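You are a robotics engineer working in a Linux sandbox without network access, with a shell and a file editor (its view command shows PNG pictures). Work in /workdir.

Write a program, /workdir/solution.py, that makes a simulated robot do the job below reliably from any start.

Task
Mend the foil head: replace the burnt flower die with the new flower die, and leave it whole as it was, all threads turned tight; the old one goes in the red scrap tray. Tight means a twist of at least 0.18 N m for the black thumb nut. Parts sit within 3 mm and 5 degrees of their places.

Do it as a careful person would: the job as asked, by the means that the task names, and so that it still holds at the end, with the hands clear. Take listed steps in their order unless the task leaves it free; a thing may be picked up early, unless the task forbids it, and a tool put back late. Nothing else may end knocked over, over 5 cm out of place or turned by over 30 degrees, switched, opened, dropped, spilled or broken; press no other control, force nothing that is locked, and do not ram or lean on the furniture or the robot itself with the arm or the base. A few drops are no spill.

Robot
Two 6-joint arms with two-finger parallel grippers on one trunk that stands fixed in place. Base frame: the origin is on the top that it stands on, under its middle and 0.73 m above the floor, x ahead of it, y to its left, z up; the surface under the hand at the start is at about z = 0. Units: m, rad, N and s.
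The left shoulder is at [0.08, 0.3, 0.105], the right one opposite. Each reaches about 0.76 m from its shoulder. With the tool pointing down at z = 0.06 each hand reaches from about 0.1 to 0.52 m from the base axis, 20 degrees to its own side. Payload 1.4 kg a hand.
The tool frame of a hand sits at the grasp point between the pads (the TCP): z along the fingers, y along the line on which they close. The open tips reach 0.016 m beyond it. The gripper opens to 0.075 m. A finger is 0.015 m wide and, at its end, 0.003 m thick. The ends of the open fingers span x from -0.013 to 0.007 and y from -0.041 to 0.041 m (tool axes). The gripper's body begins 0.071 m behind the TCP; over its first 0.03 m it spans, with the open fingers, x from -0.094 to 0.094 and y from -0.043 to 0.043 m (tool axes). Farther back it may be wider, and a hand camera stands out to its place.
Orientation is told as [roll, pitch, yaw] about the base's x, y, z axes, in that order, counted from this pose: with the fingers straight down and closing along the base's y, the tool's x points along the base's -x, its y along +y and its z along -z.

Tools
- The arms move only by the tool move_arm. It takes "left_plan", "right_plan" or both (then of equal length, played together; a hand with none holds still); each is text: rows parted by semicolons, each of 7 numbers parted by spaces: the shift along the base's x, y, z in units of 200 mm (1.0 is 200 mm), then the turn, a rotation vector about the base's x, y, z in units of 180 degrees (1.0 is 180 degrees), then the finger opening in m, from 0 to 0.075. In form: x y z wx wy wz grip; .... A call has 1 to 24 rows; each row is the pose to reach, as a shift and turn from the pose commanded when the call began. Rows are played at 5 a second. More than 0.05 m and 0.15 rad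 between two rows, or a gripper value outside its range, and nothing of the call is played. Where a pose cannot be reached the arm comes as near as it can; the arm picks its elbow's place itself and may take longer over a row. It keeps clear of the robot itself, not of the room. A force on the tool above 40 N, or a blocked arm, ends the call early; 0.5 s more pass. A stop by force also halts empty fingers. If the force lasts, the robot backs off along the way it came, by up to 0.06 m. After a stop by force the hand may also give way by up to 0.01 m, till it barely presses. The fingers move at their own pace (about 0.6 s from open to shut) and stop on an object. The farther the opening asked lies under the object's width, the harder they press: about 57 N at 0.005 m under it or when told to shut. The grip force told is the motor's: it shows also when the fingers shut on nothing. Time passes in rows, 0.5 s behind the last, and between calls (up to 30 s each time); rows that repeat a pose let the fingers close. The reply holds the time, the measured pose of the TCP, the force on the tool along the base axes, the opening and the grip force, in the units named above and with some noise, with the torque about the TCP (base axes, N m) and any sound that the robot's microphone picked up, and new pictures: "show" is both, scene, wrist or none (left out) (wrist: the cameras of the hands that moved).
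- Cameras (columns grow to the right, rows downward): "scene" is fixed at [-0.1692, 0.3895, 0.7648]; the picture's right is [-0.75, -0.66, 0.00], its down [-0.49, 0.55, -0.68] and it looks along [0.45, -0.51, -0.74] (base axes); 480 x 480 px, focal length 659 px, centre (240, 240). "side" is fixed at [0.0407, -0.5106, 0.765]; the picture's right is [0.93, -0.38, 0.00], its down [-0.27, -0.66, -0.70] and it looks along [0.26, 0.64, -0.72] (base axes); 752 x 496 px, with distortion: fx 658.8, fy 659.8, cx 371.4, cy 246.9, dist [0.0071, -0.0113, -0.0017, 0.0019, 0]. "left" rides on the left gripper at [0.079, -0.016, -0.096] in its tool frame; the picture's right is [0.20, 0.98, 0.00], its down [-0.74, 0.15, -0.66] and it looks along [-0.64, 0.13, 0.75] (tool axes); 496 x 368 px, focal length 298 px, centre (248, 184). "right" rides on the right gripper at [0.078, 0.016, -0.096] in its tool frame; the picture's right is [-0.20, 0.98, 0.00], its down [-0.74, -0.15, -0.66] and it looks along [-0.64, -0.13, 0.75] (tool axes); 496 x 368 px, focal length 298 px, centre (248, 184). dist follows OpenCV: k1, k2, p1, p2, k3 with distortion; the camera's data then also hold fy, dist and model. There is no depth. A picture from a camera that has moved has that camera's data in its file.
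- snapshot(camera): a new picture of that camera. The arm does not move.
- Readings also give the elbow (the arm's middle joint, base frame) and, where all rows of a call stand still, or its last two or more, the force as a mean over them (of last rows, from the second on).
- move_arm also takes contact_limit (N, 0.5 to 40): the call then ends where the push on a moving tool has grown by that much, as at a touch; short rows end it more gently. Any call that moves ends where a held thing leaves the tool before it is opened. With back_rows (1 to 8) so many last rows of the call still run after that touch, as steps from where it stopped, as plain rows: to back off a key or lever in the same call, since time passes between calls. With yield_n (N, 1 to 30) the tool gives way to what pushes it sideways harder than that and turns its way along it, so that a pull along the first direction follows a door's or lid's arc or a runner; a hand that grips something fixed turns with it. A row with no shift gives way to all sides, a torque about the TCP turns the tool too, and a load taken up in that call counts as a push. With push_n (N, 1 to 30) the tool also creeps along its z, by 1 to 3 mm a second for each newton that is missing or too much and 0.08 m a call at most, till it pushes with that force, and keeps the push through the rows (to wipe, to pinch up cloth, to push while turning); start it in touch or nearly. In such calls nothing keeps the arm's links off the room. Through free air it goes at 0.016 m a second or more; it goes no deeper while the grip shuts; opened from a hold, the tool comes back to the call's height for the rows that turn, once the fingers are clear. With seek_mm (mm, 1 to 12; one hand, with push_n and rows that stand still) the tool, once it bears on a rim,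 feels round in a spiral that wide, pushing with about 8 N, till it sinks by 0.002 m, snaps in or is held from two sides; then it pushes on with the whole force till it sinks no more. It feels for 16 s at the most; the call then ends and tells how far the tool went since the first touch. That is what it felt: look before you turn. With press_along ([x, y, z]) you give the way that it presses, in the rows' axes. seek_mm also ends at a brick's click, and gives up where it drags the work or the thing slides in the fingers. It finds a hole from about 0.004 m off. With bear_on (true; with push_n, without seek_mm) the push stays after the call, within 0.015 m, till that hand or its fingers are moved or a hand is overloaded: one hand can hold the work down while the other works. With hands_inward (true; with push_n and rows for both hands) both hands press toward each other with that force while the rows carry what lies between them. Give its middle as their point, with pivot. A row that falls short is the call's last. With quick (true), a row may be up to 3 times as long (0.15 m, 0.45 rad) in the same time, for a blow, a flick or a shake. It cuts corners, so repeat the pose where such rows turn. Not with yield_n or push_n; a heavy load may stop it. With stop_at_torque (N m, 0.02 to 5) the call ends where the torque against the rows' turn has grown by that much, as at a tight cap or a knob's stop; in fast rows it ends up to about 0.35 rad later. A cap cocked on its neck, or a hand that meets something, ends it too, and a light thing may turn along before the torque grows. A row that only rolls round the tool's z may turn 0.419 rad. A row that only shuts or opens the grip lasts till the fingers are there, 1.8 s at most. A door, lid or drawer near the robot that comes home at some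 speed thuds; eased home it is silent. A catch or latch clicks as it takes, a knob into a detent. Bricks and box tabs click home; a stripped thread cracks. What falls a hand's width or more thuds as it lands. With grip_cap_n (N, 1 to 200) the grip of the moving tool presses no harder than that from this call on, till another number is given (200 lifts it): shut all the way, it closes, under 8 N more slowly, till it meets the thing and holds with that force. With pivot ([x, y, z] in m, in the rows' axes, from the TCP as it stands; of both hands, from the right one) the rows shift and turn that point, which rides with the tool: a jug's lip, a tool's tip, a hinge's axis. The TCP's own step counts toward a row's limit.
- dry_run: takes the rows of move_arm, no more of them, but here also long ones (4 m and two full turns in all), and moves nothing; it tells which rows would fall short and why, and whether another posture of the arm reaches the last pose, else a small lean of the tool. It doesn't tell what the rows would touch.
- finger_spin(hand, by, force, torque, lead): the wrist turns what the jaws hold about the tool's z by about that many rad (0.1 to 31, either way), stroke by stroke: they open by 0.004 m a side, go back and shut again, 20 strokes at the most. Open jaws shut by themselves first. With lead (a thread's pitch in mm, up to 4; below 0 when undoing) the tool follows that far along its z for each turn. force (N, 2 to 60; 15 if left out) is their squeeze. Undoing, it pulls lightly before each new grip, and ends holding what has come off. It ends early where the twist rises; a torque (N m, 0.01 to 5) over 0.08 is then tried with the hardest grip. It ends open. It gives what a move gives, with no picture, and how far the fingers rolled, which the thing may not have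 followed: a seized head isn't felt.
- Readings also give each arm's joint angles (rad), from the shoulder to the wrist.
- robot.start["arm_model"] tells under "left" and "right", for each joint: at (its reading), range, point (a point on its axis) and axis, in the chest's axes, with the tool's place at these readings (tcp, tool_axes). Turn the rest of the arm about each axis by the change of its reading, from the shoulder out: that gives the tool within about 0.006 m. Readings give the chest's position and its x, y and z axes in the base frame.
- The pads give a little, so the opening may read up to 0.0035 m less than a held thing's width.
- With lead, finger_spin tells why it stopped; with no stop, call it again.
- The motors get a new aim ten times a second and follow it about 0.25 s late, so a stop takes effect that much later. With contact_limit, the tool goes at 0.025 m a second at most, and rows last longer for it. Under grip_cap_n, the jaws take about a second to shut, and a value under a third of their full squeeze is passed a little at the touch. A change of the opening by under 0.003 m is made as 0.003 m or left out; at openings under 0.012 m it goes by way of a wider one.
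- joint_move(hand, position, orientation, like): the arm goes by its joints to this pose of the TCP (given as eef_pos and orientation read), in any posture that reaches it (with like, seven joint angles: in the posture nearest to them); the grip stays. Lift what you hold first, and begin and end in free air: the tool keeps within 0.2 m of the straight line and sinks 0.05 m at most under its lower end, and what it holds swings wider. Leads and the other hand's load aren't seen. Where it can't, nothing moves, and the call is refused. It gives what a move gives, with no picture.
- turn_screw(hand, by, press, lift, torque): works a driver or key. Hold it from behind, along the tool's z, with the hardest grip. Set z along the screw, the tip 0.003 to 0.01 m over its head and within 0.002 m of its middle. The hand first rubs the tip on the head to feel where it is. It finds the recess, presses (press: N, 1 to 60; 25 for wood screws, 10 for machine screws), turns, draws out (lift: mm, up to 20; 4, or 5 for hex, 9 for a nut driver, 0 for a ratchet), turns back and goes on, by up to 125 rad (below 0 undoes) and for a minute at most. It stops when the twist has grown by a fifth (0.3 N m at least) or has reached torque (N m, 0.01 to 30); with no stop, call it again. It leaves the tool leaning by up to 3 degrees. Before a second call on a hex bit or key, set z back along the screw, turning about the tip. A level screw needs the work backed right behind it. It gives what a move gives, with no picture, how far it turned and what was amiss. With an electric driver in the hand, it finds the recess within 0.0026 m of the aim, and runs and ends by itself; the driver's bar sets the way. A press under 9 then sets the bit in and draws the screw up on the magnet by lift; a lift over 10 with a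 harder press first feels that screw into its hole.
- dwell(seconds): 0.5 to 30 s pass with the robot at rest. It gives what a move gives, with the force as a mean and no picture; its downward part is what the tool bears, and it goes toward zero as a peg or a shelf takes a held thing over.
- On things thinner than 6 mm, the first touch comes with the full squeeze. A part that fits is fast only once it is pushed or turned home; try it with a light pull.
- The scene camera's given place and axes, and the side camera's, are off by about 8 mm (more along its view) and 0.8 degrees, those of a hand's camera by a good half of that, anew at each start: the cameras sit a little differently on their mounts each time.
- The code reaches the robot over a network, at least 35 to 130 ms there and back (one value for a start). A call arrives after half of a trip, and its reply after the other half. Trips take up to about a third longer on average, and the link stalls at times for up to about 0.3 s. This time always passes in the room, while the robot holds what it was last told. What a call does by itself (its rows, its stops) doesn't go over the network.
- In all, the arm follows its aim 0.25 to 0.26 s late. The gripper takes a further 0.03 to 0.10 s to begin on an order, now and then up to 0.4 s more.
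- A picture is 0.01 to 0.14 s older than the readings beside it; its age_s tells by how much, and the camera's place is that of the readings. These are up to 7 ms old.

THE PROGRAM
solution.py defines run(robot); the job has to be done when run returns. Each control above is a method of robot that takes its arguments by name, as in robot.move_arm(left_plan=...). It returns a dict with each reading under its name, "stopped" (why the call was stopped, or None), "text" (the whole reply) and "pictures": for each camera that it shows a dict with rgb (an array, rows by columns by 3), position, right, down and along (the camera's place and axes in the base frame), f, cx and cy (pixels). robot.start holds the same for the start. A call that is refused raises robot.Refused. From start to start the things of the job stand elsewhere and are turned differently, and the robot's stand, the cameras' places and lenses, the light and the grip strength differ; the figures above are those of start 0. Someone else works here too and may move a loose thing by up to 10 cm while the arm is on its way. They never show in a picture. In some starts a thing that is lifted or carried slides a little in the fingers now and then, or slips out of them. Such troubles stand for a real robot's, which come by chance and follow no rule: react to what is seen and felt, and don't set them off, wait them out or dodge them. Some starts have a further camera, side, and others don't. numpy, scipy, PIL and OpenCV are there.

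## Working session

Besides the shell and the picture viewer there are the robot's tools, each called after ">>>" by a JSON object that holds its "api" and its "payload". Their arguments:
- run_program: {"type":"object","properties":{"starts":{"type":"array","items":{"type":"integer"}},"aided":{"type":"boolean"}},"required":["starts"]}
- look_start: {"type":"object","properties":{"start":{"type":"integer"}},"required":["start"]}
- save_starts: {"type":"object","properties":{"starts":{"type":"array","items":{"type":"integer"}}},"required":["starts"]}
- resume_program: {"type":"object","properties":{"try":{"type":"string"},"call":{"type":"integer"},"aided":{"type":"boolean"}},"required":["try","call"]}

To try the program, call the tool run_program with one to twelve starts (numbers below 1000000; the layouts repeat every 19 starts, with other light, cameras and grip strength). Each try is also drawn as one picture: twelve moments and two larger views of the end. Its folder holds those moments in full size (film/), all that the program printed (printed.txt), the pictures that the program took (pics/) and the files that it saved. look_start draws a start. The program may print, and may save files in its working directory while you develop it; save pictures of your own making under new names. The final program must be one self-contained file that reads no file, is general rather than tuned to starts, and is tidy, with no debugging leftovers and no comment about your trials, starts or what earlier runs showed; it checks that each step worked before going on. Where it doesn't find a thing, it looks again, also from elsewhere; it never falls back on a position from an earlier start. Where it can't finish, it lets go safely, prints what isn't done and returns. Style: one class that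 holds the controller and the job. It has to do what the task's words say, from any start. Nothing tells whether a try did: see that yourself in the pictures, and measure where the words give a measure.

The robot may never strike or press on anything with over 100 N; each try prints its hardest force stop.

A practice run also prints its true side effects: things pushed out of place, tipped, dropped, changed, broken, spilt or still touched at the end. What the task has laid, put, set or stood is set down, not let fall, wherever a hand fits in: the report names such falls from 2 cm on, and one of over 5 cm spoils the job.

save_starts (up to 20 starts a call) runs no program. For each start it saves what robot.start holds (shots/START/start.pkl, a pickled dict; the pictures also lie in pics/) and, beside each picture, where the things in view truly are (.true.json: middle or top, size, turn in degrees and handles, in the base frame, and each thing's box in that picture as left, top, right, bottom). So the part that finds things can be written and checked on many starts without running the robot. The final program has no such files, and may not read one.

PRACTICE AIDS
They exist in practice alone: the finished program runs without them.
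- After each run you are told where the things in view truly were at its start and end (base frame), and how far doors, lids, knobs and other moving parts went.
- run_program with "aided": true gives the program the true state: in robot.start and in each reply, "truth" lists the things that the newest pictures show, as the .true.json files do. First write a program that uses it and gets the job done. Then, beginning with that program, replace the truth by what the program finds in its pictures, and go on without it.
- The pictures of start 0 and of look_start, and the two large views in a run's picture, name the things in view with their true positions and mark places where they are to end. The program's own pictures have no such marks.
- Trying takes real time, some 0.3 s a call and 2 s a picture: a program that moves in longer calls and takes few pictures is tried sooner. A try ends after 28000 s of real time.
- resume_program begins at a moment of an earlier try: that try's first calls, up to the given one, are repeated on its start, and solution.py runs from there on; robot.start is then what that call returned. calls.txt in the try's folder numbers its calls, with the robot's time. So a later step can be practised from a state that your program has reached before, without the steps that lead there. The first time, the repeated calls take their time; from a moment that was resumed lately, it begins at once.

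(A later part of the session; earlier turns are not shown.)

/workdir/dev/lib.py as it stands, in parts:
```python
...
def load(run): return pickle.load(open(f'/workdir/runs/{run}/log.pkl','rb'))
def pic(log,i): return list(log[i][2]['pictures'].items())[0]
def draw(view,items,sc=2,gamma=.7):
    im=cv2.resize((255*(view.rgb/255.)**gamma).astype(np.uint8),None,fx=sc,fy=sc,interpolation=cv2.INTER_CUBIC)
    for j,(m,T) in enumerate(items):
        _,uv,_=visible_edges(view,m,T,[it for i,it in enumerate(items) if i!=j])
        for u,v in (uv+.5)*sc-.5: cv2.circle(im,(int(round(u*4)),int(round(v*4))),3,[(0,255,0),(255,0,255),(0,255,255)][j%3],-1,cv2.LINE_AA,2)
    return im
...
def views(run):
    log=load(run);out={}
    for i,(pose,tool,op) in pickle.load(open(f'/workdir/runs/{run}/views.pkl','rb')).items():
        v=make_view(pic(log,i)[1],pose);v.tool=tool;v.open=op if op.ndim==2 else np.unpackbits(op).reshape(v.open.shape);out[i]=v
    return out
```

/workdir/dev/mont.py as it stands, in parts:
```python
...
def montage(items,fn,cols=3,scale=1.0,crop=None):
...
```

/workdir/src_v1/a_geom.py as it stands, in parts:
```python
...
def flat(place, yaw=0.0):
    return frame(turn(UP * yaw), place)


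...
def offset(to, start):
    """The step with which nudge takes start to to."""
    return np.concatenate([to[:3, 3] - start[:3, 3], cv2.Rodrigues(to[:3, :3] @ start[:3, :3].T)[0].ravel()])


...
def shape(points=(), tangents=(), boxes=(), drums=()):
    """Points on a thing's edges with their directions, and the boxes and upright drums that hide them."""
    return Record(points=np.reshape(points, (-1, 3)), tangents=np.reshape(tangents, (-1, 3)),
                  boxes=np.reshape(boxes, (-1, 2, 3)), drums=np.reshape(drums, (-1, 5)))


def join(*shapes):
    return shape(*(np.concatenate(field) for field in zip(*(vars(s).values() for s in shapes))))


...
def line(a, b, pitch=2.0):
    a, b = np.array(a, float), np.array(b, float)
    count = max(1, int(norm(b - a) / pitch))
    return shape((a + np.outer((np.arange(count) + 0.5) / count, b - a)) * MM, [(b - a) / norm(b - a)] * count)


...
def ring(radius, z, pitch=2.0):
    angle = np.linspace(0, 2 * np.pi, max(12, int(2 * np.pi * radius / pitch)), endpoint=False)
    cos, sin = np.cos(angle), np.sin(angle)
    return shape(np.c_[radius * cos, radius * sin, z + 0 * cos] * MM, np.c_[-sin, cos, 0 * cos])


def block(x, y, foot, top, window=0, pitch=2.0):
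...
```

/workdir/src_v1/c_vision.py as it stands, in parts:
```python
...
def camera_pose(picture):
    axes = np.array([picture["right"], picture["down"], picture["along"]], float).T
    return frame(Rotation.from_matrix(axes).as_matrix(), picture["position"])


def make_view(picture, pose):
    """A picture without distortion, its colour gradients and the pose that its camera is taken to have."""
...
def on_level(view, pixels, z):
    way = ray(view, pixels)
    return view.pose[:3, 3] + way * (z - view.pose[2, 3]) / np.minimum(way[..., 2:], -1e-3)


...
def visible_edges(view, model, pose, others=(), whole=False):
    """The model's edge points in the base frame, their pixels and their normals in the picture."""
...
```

```bash
cd /workdir && cut -c1-150 runs/016_start13/notes.txt
```

```text
-0.04 -0.424 0.152 [-0.05, 0.01, 0.02] 0.0246 [-13.0] []
-0.04 -0.43 0.147 [0.25, -0.04, 0.15] 0.0246 [-13.0] []
-0.04 -0.456 0.124 [0.19, 0.02, 0.31] 0.0244 [-15.0] []
-0.04 -0.491 0.094 [0.17, -0.01, 0.32] 0.0244 [-17.0] []
-0.04 -0.529 0.059 [0.18, -0.14, 0.36] 0.0244 [-18.0] []
-0.04 -0.563 0.03 [0.13, -0.04, 0.41] 0.0244 [-20.0] []
-0.04 -0.602 -0.005 [0.13, -0.18, 0.46] 0.0244 [-22.0] []
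-0.04 -0.637 -0.037 [0.11, -0.18, 0.46] 0.0246 [-23.0] []
-0.04 -0.674 -0.068 [0.19, -0.22, 0.51] 0.0246 [-25.0] []
-0.04 -0.708 -0.099 [0.14, -0.22, 0.59] 0.0246 [-26.0] []
-0.04 -0.749 -0.136 [0.04, -0.03, 0.59] 0.0244 [-27.0] []
-0.04 -0.78 -0.164 [0.1, -0.11, 0.65] 0.0246 [-29.0] []
-0.04 -0.815 -0.195 [0.1, -0.17, 0.65] 0.0246 [-30.0] []
-0.04 -0.857 -0.232 [0.15, -0.2, 0.64] 0.0247 [-31.0] []
-0.04 -0.907 -0.276 [0.13, -0.2, 0.63] 0.0248 [-32.0] []
-0.04 -0.956 -0.318 [0.16, -0.28, 0.48] 0.025 [-32.0] []
0.04 -0.956 -0.319 [-0.01, -0.25, 0.2] 0.025 [-32.0] []
0.04 -0.953 -0.316 [-0.02, 0.07, 0.01] 0.025 [-32.0] []
0.04 -0.944 -0.312 [-0.16, -0.05, -0.24] 0.025 [-32.0] []
0.04 -0.923 -0.293 [-0.03, 0.09, -0.35] 0.0248 [-32.0] []
0.04 -0.882 -0.251 [0.0, 0.05, -0.27] 0.0247 [-31.0] []
0.04 -0.831 -0.208 [0.04, 0.03, -0.18] 0.0244 [-31.0] []
0.04 -0.8 -0.178 [0.05, 0.12, -0.3] 0.0244 [-31.0] []
0.04 -0.768 -0.152 [0.01, 0.1, -0.39] 0.0243 [-31.0] []
0.04 -0.739 -0.126 [-0.01, 0.1, -0.44] 0.0243 [-30.0] []
0.04 -0.7 -0.089 [-0.09, 0.14, -0.46] 0.0243 [-30.0] []
0.04 -0.666 -0.061 [0.09, 0.08, -0.52] 0.0243 [-29.0] []
0.04 -0.621 -0.023 [0.09, 0.03, -0.51] 0.0243 [-26.0] []
0.04 -0.579 0.016 [0.13, 0.12, -0.43] 0.0243 [-24.0] []
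0.04 -0.531 0.058 [-0.08, 0.22, -0.41] 0.0243 [-21.0] []
0.04 -0.485 0.098 [0.08, 0.1, -0.34] 0.0243 [-19.0] []
0.04 -0.447 0.133 [-0.14, 0.19, -0.32] 0.0243 [-17.0] []
```

```bash
cd /workdir && python3 - <<'E'
exec(open('dev/lib.py').read())
it=[]
for n in range(19):
    s=pickle.load(open(f'shots/{n}/start.pkl','rb'))
    it.append((f"{n} {'side' in s['pictures']}",s['pictures']['scene']['rgb']))
montage(it,'/tmp/m.png',5,.6)
E
```

```text
(no output)
```

View /tmp/m.png

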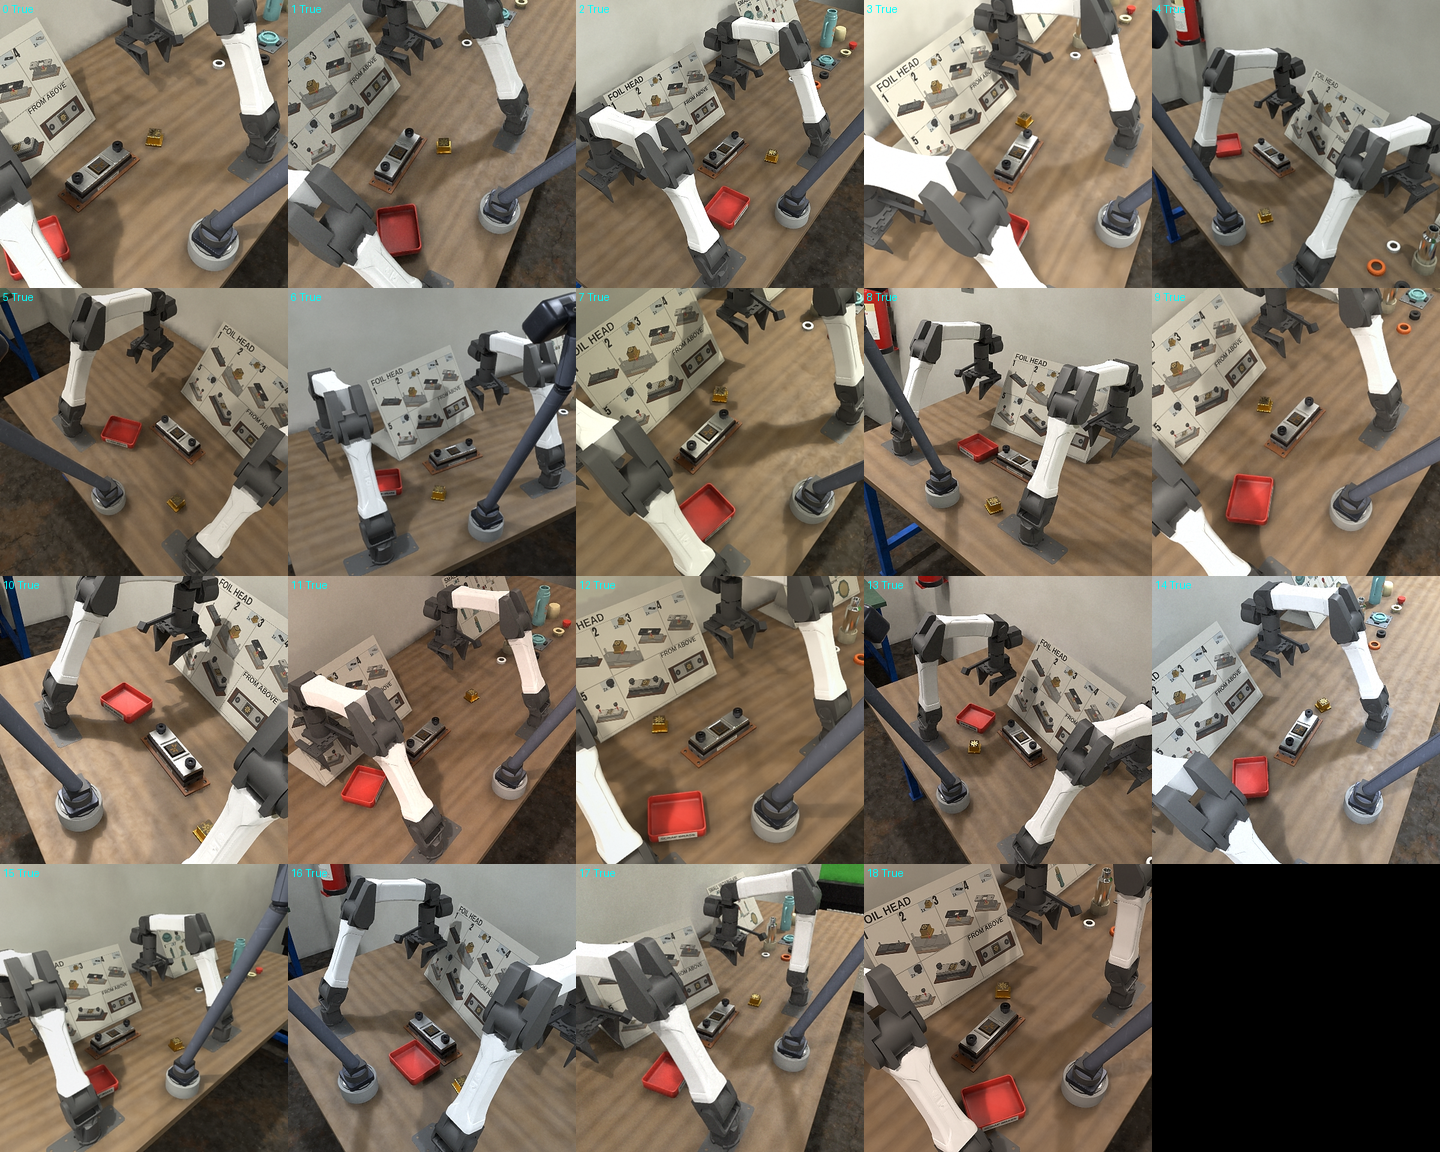

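```bash
cd /workdir && cat > dev/col.py <<'E'
exec(open('/workdir/dev/lib.py').read())
import json
def tints(view):
    lg=np.log(cv2.GaussianBlur(view.rgb.astype(np.float32),(0,0),1.2)+6)
    c=np.dstack([lg[...,0]-lg[...,1],lg[...,1]-lg[...,2],lg[...,1]])
    u,v=np.meshgrid(np.arange(view.size[0]),np.arange(view.size[1]))
    P=on_level(view,np.dstack([u,v]),0)
    m=(view.open>0)&(P[...,0]>0)&(P[...,0]<.4)&(abs(P[...,1])<.55)
    s=c[m]; warm=s[:,0]+s[:,1]
    s=s[(warm>.2)&(warm<1)]
    ref=np.median(s,0)
    for _ in range(8):
        k=norm(s[:,:2]-ref[:2],axis=1)<.1; ref=np.median(s[k],0)
    return c-ref,ref
if __name__=='__main__':
  rows={}
  ims=[]
  for n in range(19):
    s=pickle.load(open(f'/workdir/shots/{n}/start.pkl','rb'))
    for cam in ('scene','side'):
        p=s['pictures'][cam];v=make_view(p,camera_pose(p));d,ref=tints(v)
        rows.setdefault('ref',[]).append(ref)
        if cam=='side' and n in (0,3,6,10,11,14,16,18):
            sat=(d[...,0]+d[...,1]);hue=d[...,0]-d[...,1]
            im=np.clip(np.dstack([128+hue*500,128+sat*300,128-hue*500]),0,255).astype(np.uint8)
            ims.append((n,im))
  print(np.round(np.percentile(rows['ref'],[0,10,50,90,100],axis=0),2))
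  montage(ims,'/tmp/m.png',3,.6)
E
python3 dev/col.py
```

```text
[[0.11 0.12 4.5 ]
 [0.12 0.16 4.63]
 [0.16 0.22 4.78]
 [0.22 0.27 4.99]
 [0.27 0.31 5.06]]
```

View /tmp/m.png

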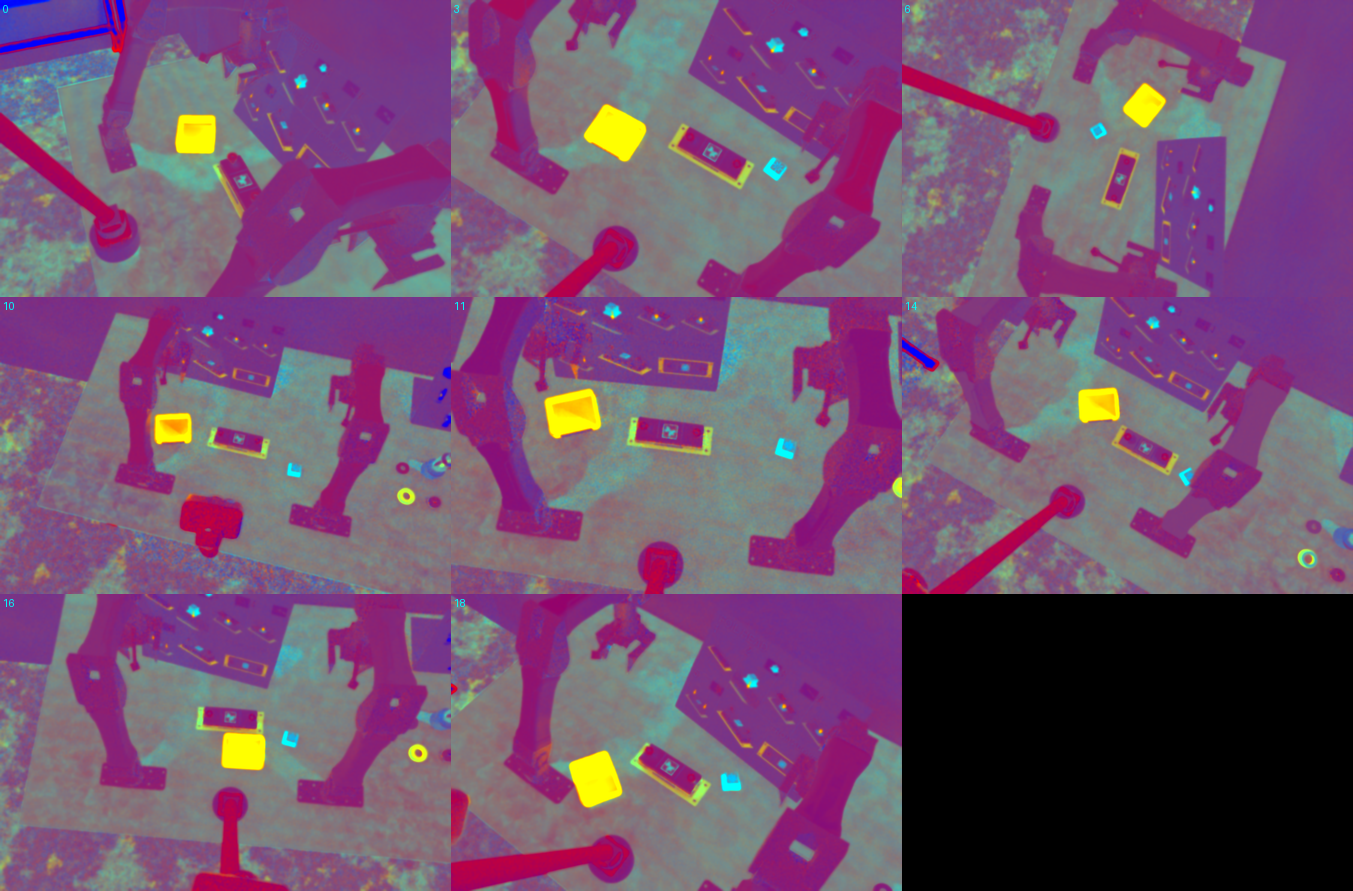

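```bash
cd /workdir && cat > dev/col2.py <<'E'
exec(open('/workdir/dev/col.py').read().split("if __name__")[0])
def classes(d):
    a,b=d[...,0],d[...,1]
    im=np.zeros(d.shape,np.uint8)
    im[(abs(a+b-.03)<.17)&(abs(a-b)<.17)]=(120,90,60)
    im[(a+b<-.16)]=(170,170,200)
    im[(a+b<-.16)&(d[...,2]<-.45)]=(50,50,110)
    im[(a+b>.2)&(a>.1)]=(255,140,0)
    im[(b>.2)&(b>a+.2)]=(255,255,0)
    im[(a>.4)&(a>b+.4)]=(255,0,0)
    return im
ims=[]
for run,ids in (('014_start10',(278,321,298)),('014_start17',(313,)),('015_start13',(293,)),('014_start7',(-1,))):
    V=views(run);ks=sorted(V)
    for i in ids:
        i=min(ks,key=lambda k:abs(k-i)) if i>0 else ks[i]
        v=V[i];d,ref=tints(v);print(run,i,ref.round(2))
        ims+=[(i,v.rgb),(i,classes(d))]
montage(ims,'/tmp/m.png',4,.75)
E
python3 dev/col2.py
```

```text
014_start10 278 [0.22 0.24 5.  ]
014_start10 321 [0.15 0.21 5.03]
014_start10 298 [0.16 0.23 4.86]
014_start17 313 [0.14 0.22 4.75]
015_start13 293 [0.19 0.21 4.64]
014_start7 278 [0.14 0.27 4.56]
```

View /tmp/m.png

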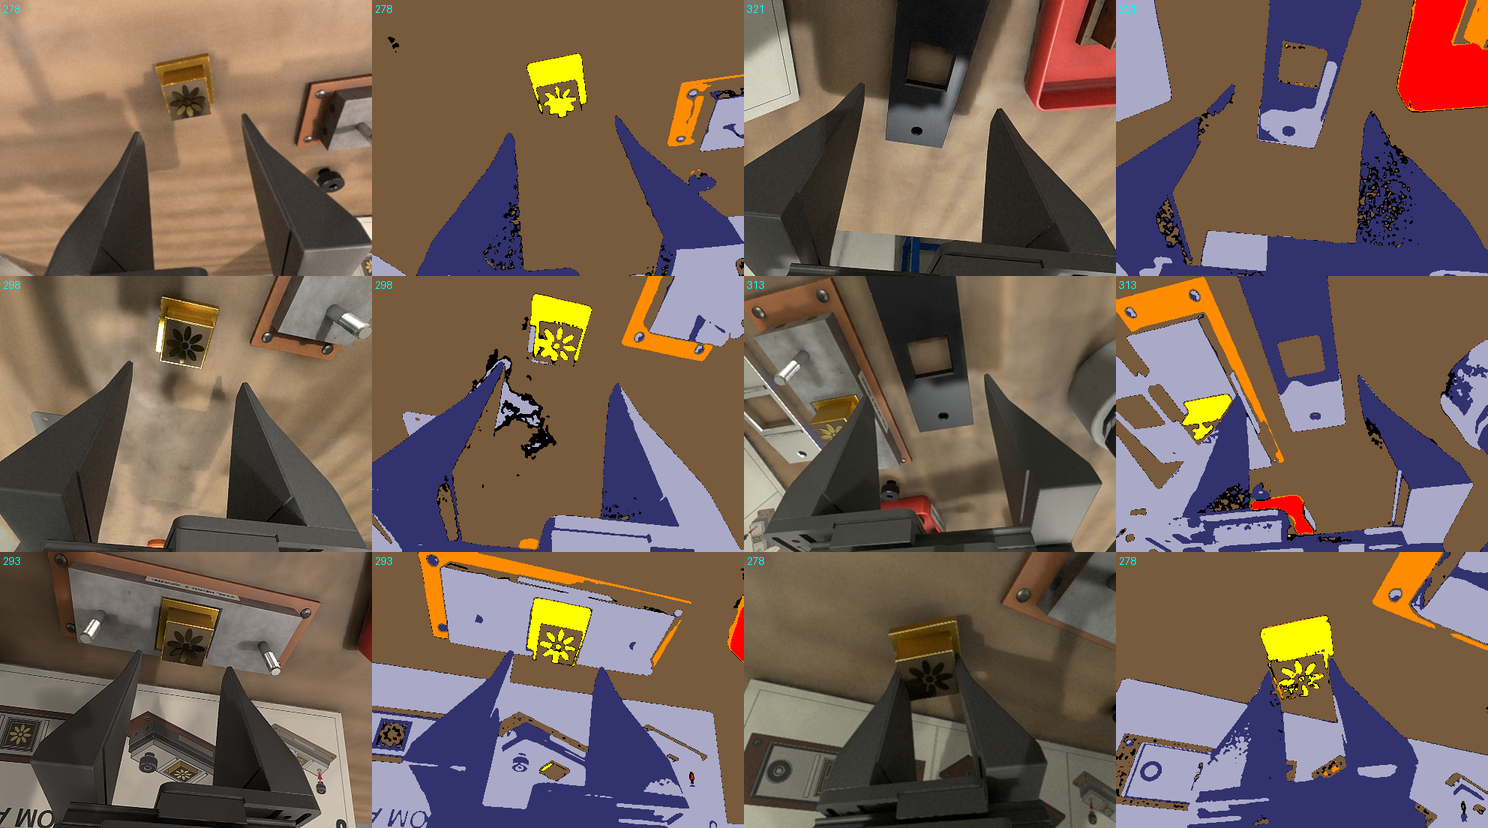

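```bash
cd /workdir && python3 - <<'E'
exec(open('dev/lib.py').read())
def rim(x,y,z,c=9): return join(*(line((a*(x-c),b*y,z),(0,b*y,z),3) for a in (1,-1) for b in (1,-1)),*(line((a*x,b*(y-c),z),(a*x,0,z),3) for a in (1,-1) for b in (1,-1)))
M=join(rim(60,50,30),rim(57,47,30),rim(60,50,0),rim(57,47,4),shape(boxes=block(60,50,0,30).boxes*0))
ims=[]
for run,pose in (('015_start13',flat((.241,.268,0),np.radians(-65))),('015_start17',flat((.269,.221,0),np.radians(-85))),('014_start10',flat((.253,.255,0),np.radians(-74)))):
    V=views(run)
    c=sorted(V,key=lambda i:-len(visible_edges(V[i],M,pose)[0])/ (1+3*norm(V[i].pose[:3,3]-pose[:3,3])))[:1]
    for i in c: ims.append((i,draw(V[i],[(M,pose)])))
montage(ims,'/tmp/m.png',3,.55)
E
```

```text
(no output)
```

View /tmp/m.png

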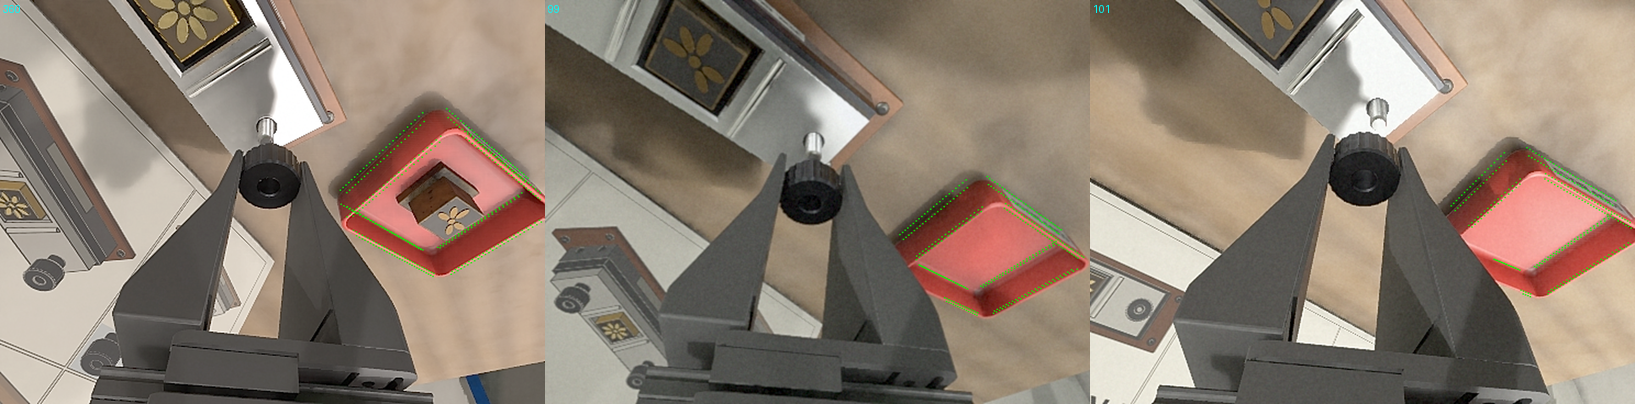

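```bash
cd /workdir && f=$(ls runs/*/dry.pkl | head -1); python3 - <<E
import pickle
r=pickle.load(open('$f','rb'))
ks=list(r)
for k in (ks[4],ks[0]): print(k,list(r[k].keys()),r[k]['text'][:700],'\n')
E
python3 - <<'E'
exec(open('dev/lib.py').read())
from PIL import Image
ims=[]
for run,i in (('015_start13',363),('015_start13',358),('015_start17',99)):
    log=load(run);ims.append((i,(255*(pic(log,i)[1]['rgb'][110:220,185:305]/255.)**.55).astype(np.uint8)))
for i in (363,): ims.append(('fit',np.array(Image.open(f'runs/015_start13/v{i}.jpg').crop((370,220,610,440)).resize((120,110),Image.LANCZOS))))
montage(ims,'/tmp/m.png',4,3.2)
E
```

```text
(0.02, 0, 0) ['stopped', 'text', 'right hand would fall short', 'truth', 'pictures'] right hand would fall short: row 6, 7, 8, 9 (row 6: the arm would meet the robot's body; short by 0.004 m and 0.0 rad; no clear posture reaches the last pose from here; it does with the tool turned by [-0.367, 0.367, 0.0] rad about the base axes) 

(0.02, -1.5, 0) ['stopped', 'text', 'right hand would fall short', 'truth', 'pictures'] right hand would fall short: row 8, 9 (row 8: the arm would meet the robot's body; short by 0.011 m and 0.0 rad; no clear posture reaches the last pose from here; it does with the tool turned by [-0.035, 0.524, 0.0] rad about the base axes) 
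```

View /tmp/m.png

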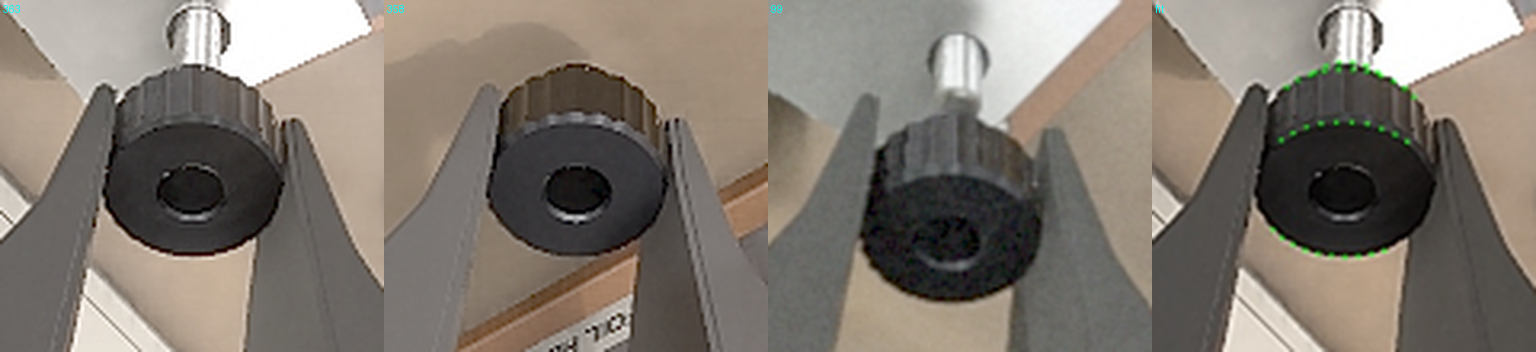

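```bash
cd /workdir && cat > dev/nutfit.py <<'E'
exec(open('/workdir/dev/lib.py').read())
import re
S=[];T=[]
for run in ('015_start13','015_start10','015_start17','014_start7','014_start11','014_start0','014_start2'):
    V=views(run);log=load(run)
    for l in open(f'/workdir/runs/{run}/notes.txt'):
        m=re.match(r'(\d+) (hold|part) thumb nut',l)
        if not m: continue
        v=V[int(m[1])]
        tr=[t for t in log[int(m[1])][2]['truth'] if 'nut' in t['name']]
        t=min(tr,key=lambda t:norm(np.array(t['centre'])-v.tool[:3,3]))
        (S if m[2]=='hold' else T).append((v,flat(np.array(t['centre'])-UP*.011),t['tilt']))
def test(M,tag):
    for name,L in (('hold',[s for s in S if s[2]==0]),('table',T)):
        o=[]
        for v,p,_ in L:
            d=np.r_[np.array([3,3,3])*MM,np.radians([4,4,.1])]
            f=fit(v,M,p,d); f=fit(v,M,f.pose,d,expected=p,widths=(1.5,1,.8,.8))
            e=offset(f.pose,p);R=v.tool[:3,:3]
            o.append(np.r_[R.T@e[:3]*1e3,np.degrees(R.T@e[3:])[:2],f.match*10,f.count])
        print(tag,name,len(o),np.mean(o,0).round(1),np.std(o,0).round(1))
test(NUT.model,'old')
def body(r,a,b): return shape(drums=np.array([0,0,r,a,b])*MM)
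for rt,zl,rl,rb in ((11.8,10,12.6,4.6),(12,10.8,12.8,4.6),(11.8,10.8,12.6,4.9),(12.1,10,12.4,4.5)):
    test(join(body(12.6,zl,21),ring(rl,zl,1.5),ring(rt,22,1.5),ring(rb,22,1.5),body(7,0,10),ring(7,0)),(rt,zl,rl,rb))
E
python3 dev/nutfit.py
```

```text
old hold 5 [-0.1 -0.9  1.2 -0.   2.   8.8 36. ] [1.2 0.9 0.6 0.4 1.7 0.7 1.3]
old table 20 [-0.4 -0.7 -0.9 -0.1 -1.   8.9 75. ] [1.1 1.5 1.2 0.6 1.2 0.2 1.1]
(11.8, 10, 12.6, 4.6) hold 5 [ 0.8 -1.2 -1.  -0.5  0.2  8.4 63.4] [1.3 1.  0.8 0.9 0.3 0.7 1. ]
(11.8, 10, 12.6, 4.6) table 20 [  0.6  -0.8  -3.6   0.3  -0.7   8.1 109.2] [1.2 1.6 1.3 0.7 1.7 0.4 1.7]
(12, 10.8, 12.8, 4.6) hold 5 [ 1.  -1.2 -0.7 -0.4  1.   8.  65.4] [1.3 0.9 0.7 0.6 0.3 0.7 1.2]
(12, 10.8, 12.8, 4.6) table 20 [  0.5  -0.8  -3.    0.4  -0.5   8.2 112.4] [1.3 1.5 1.3 0.8 2.3 0.3 2.1]
(11.8, 10.8, 12.6, 4.9) hold 5 [ 1.6 -1.2 -1.8 -0.4  0.6  7.8 65.4] [1.2 0.9 0.7 0.4 0.3 0.5 0.8]
(11.8, 10.8, 12.6, 4.9) table 20 [  1.4  -0.8  -4.4   0.2   0.5   8.  111.4] [1.2 1.7 1.3 0.9 1.7 0.5 2.3]
(12.1, 10, 12.4, 4.5) hold 5 [ 0.8 -1.1 -0.3 -0.3  1.3  8.  63.6] [1.3 0.9 0.7 0.7 0.4 0.6 1.6]
(12.1, 10, 12.4, 4.5) table 20 [ 6.000e-01 -8.000e-01 -3.100e+00  1.000e-01 -6.000e-01  8.300e+00
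  1.056e+02] [1.1 1.6 1.3 0.8 2.2 0.3 1.6]
```

```bash
cd /workdir && python3 - <<'E'
s=open('dev/nutfit.py').read().split("test(NUT.model,'old')")[0]
exec(s)
np.set_printoptions(suppress=True)
def body(r,a,b): return shape(drums=np.array([0,0,r,a,b])*MM)
for rt,zl,rl,rb,r in ((11.5,10,12.4,4.2,12.4),(11.6,10,12.4,4.0,12.5),(11.4,10,12.3,4.3,12.3),(11.7,10.3,12.5,4.1,12.4)):
    test(join(body(r,zl,21),ring(rl,zl,1.5),ring(rt,22,1.5),ring(rb,22,2),body(7,0,10),ring(7,0)),(rt,zl,rl,rb,r))
E
```

```text
(11.5, 10, 12.4, 4.2, 12.4) hold 5 [ 1.3 -1.3 -2.  -0.4 -0.9  8.5 57.8] [1.3 0.9 0.7 0.6 0.3 0.5 0.7]
(11.5, 10, 12.4, 4.2, 12.4) table 20 [  1.2  -0.8  -5.7   0.3  -2.5   8.  101.3] [1.1 1.6 1.4 1.1 2.  0.3 1.5]
(11.6, 10, 12.4, 4.0, 12.5) hold 5 [ 1.3 -1.3 -1.7 -0.4 -0.6  8.6 56.2] [1.3 0.9 0.7 0.5 0.2 0.4 1.3]
(11.6, 10, 12.4, 4.0, 12.5) table 20 [ 1.  -0.8 -5.3  0.2 -2.5  8.1 99.2] [1.1 1.6 1.3 1.1 2.1 0.3 1.3]
(11.4, 10, 12.3, 4.3, 12.3) hold 5 [ 1.7 -1.4 -2.5 -0.5 -1.1  8.5 57.4] [1.3 1.  0.7 0.8 0.3 0.5 1. ]
(11.4, 10, 12.3, 4.3, 12.3) table 20 [  1.7  -0.8  -6.4   0.2  -1.9   8.  100.4] [1.2 1.7 1.4 0.9 1.5 0.4 1.6]
(11.7, 10.3, 12.5, 4.1, 12.4) hold 5 [ 1.2 -1.3 -1.5 -0.2 -0.2  8.5 56.6] [1.3 0.9 0.7 0.5 0.3 0.5 1.2]
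(11.7, 10.3, 12.5, 4.1, 12.4) table 20 [  1.   -0.8  -5.2   0.2  -2.6   8.3 102.6] [1.1 1.6 1.4 1.  2.3 0.3 1.7]
```

```bash
cd /workdir && python3 - <<'E'
s=open('dev/nutfit.py').read().split("test(NUT.model,'old')")[0]
exec(s)
np.set_printoptions(suppress=True)
def body(r,a,b): return shape(drums=np.array([0,0,r,a,b])*MM)
for rt,zl,rl,rb,r in ((12.0,10,12.9,4.6,12.8),(12.1,10,12.9,4.3,12.9),(12.0,10,12.7,4.4,12.8),(12.1,10.3,13,4.5,12.9)):
    test(join(body(r,zl,21),ring(rl,zl,1.5),ring(rt,22,1.5),ring(rb,22,2),body(7,0,10),ring(7,0)),(rt,zl,rl,rb,r))
E
```

```text
(12.0, 10, 12.9, 4.6, 12.8) hold 5 [-0.  -1.   0.3 -0.4  0.6  8.5 59.4] [1.3 0.9 0.7 0.8 0.3 0.6 1.5]
(12.0, 10, 12.9, 4.6, 12.8) table 20 [ -0.7  -0.7  -1.7   0.3  -1.4   8.1 106.4] [1.2 1.4 1.2 0.9 2.2 0.4 1.5]
(12.1, 10, 12.9, 4.3, 12.9) hold 5 [-0.2 -1.   0.7 -0.1  0.8  8.6 57.8] [1.3 0.9 0.7 0.6 0.3 0.5 1.2]
(12.1, 10, 12.9, 4.3, 12.9) table 20 [ -1.1  -0.7  -1.3   0.3  -2.2   8.3 104.4] [1.2 1.4 1.2 0.9 2.4 0.3 1.2]
(12.0, 10, 12.7, 4.4, 12.8) hold 5 [ 0.3 -1.   0.  -0.3  0.7  8.5 58.2] [1.3 0.9 0.7 0.7 0.3 0.5 1.2]
(12.0, 10, 12.7, 4.4, 12.8) table 20 [ -0.3  -0.8  -2.3   0.3  -1.6   8.2 103.3] [1.2 1.5 1.3 0.9 2.2 0.3 1.3]
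(12.1, 10.3, 13, 4.5, 12.9) hold 5 [-0.1 -1.   0.5 -0.2  1.   8.4 59.8] [1.3 1.  0.7 0.8 0.3 0.5 1.3]
(12.1, 10.3, 13, 4.5, 12.9) table 20 [ -1.   -0.8  -1.    0.4  -1.4   8.2 106.4] [1.2 1.4 1.2 0.9 2.3 0.3 1.8]
```

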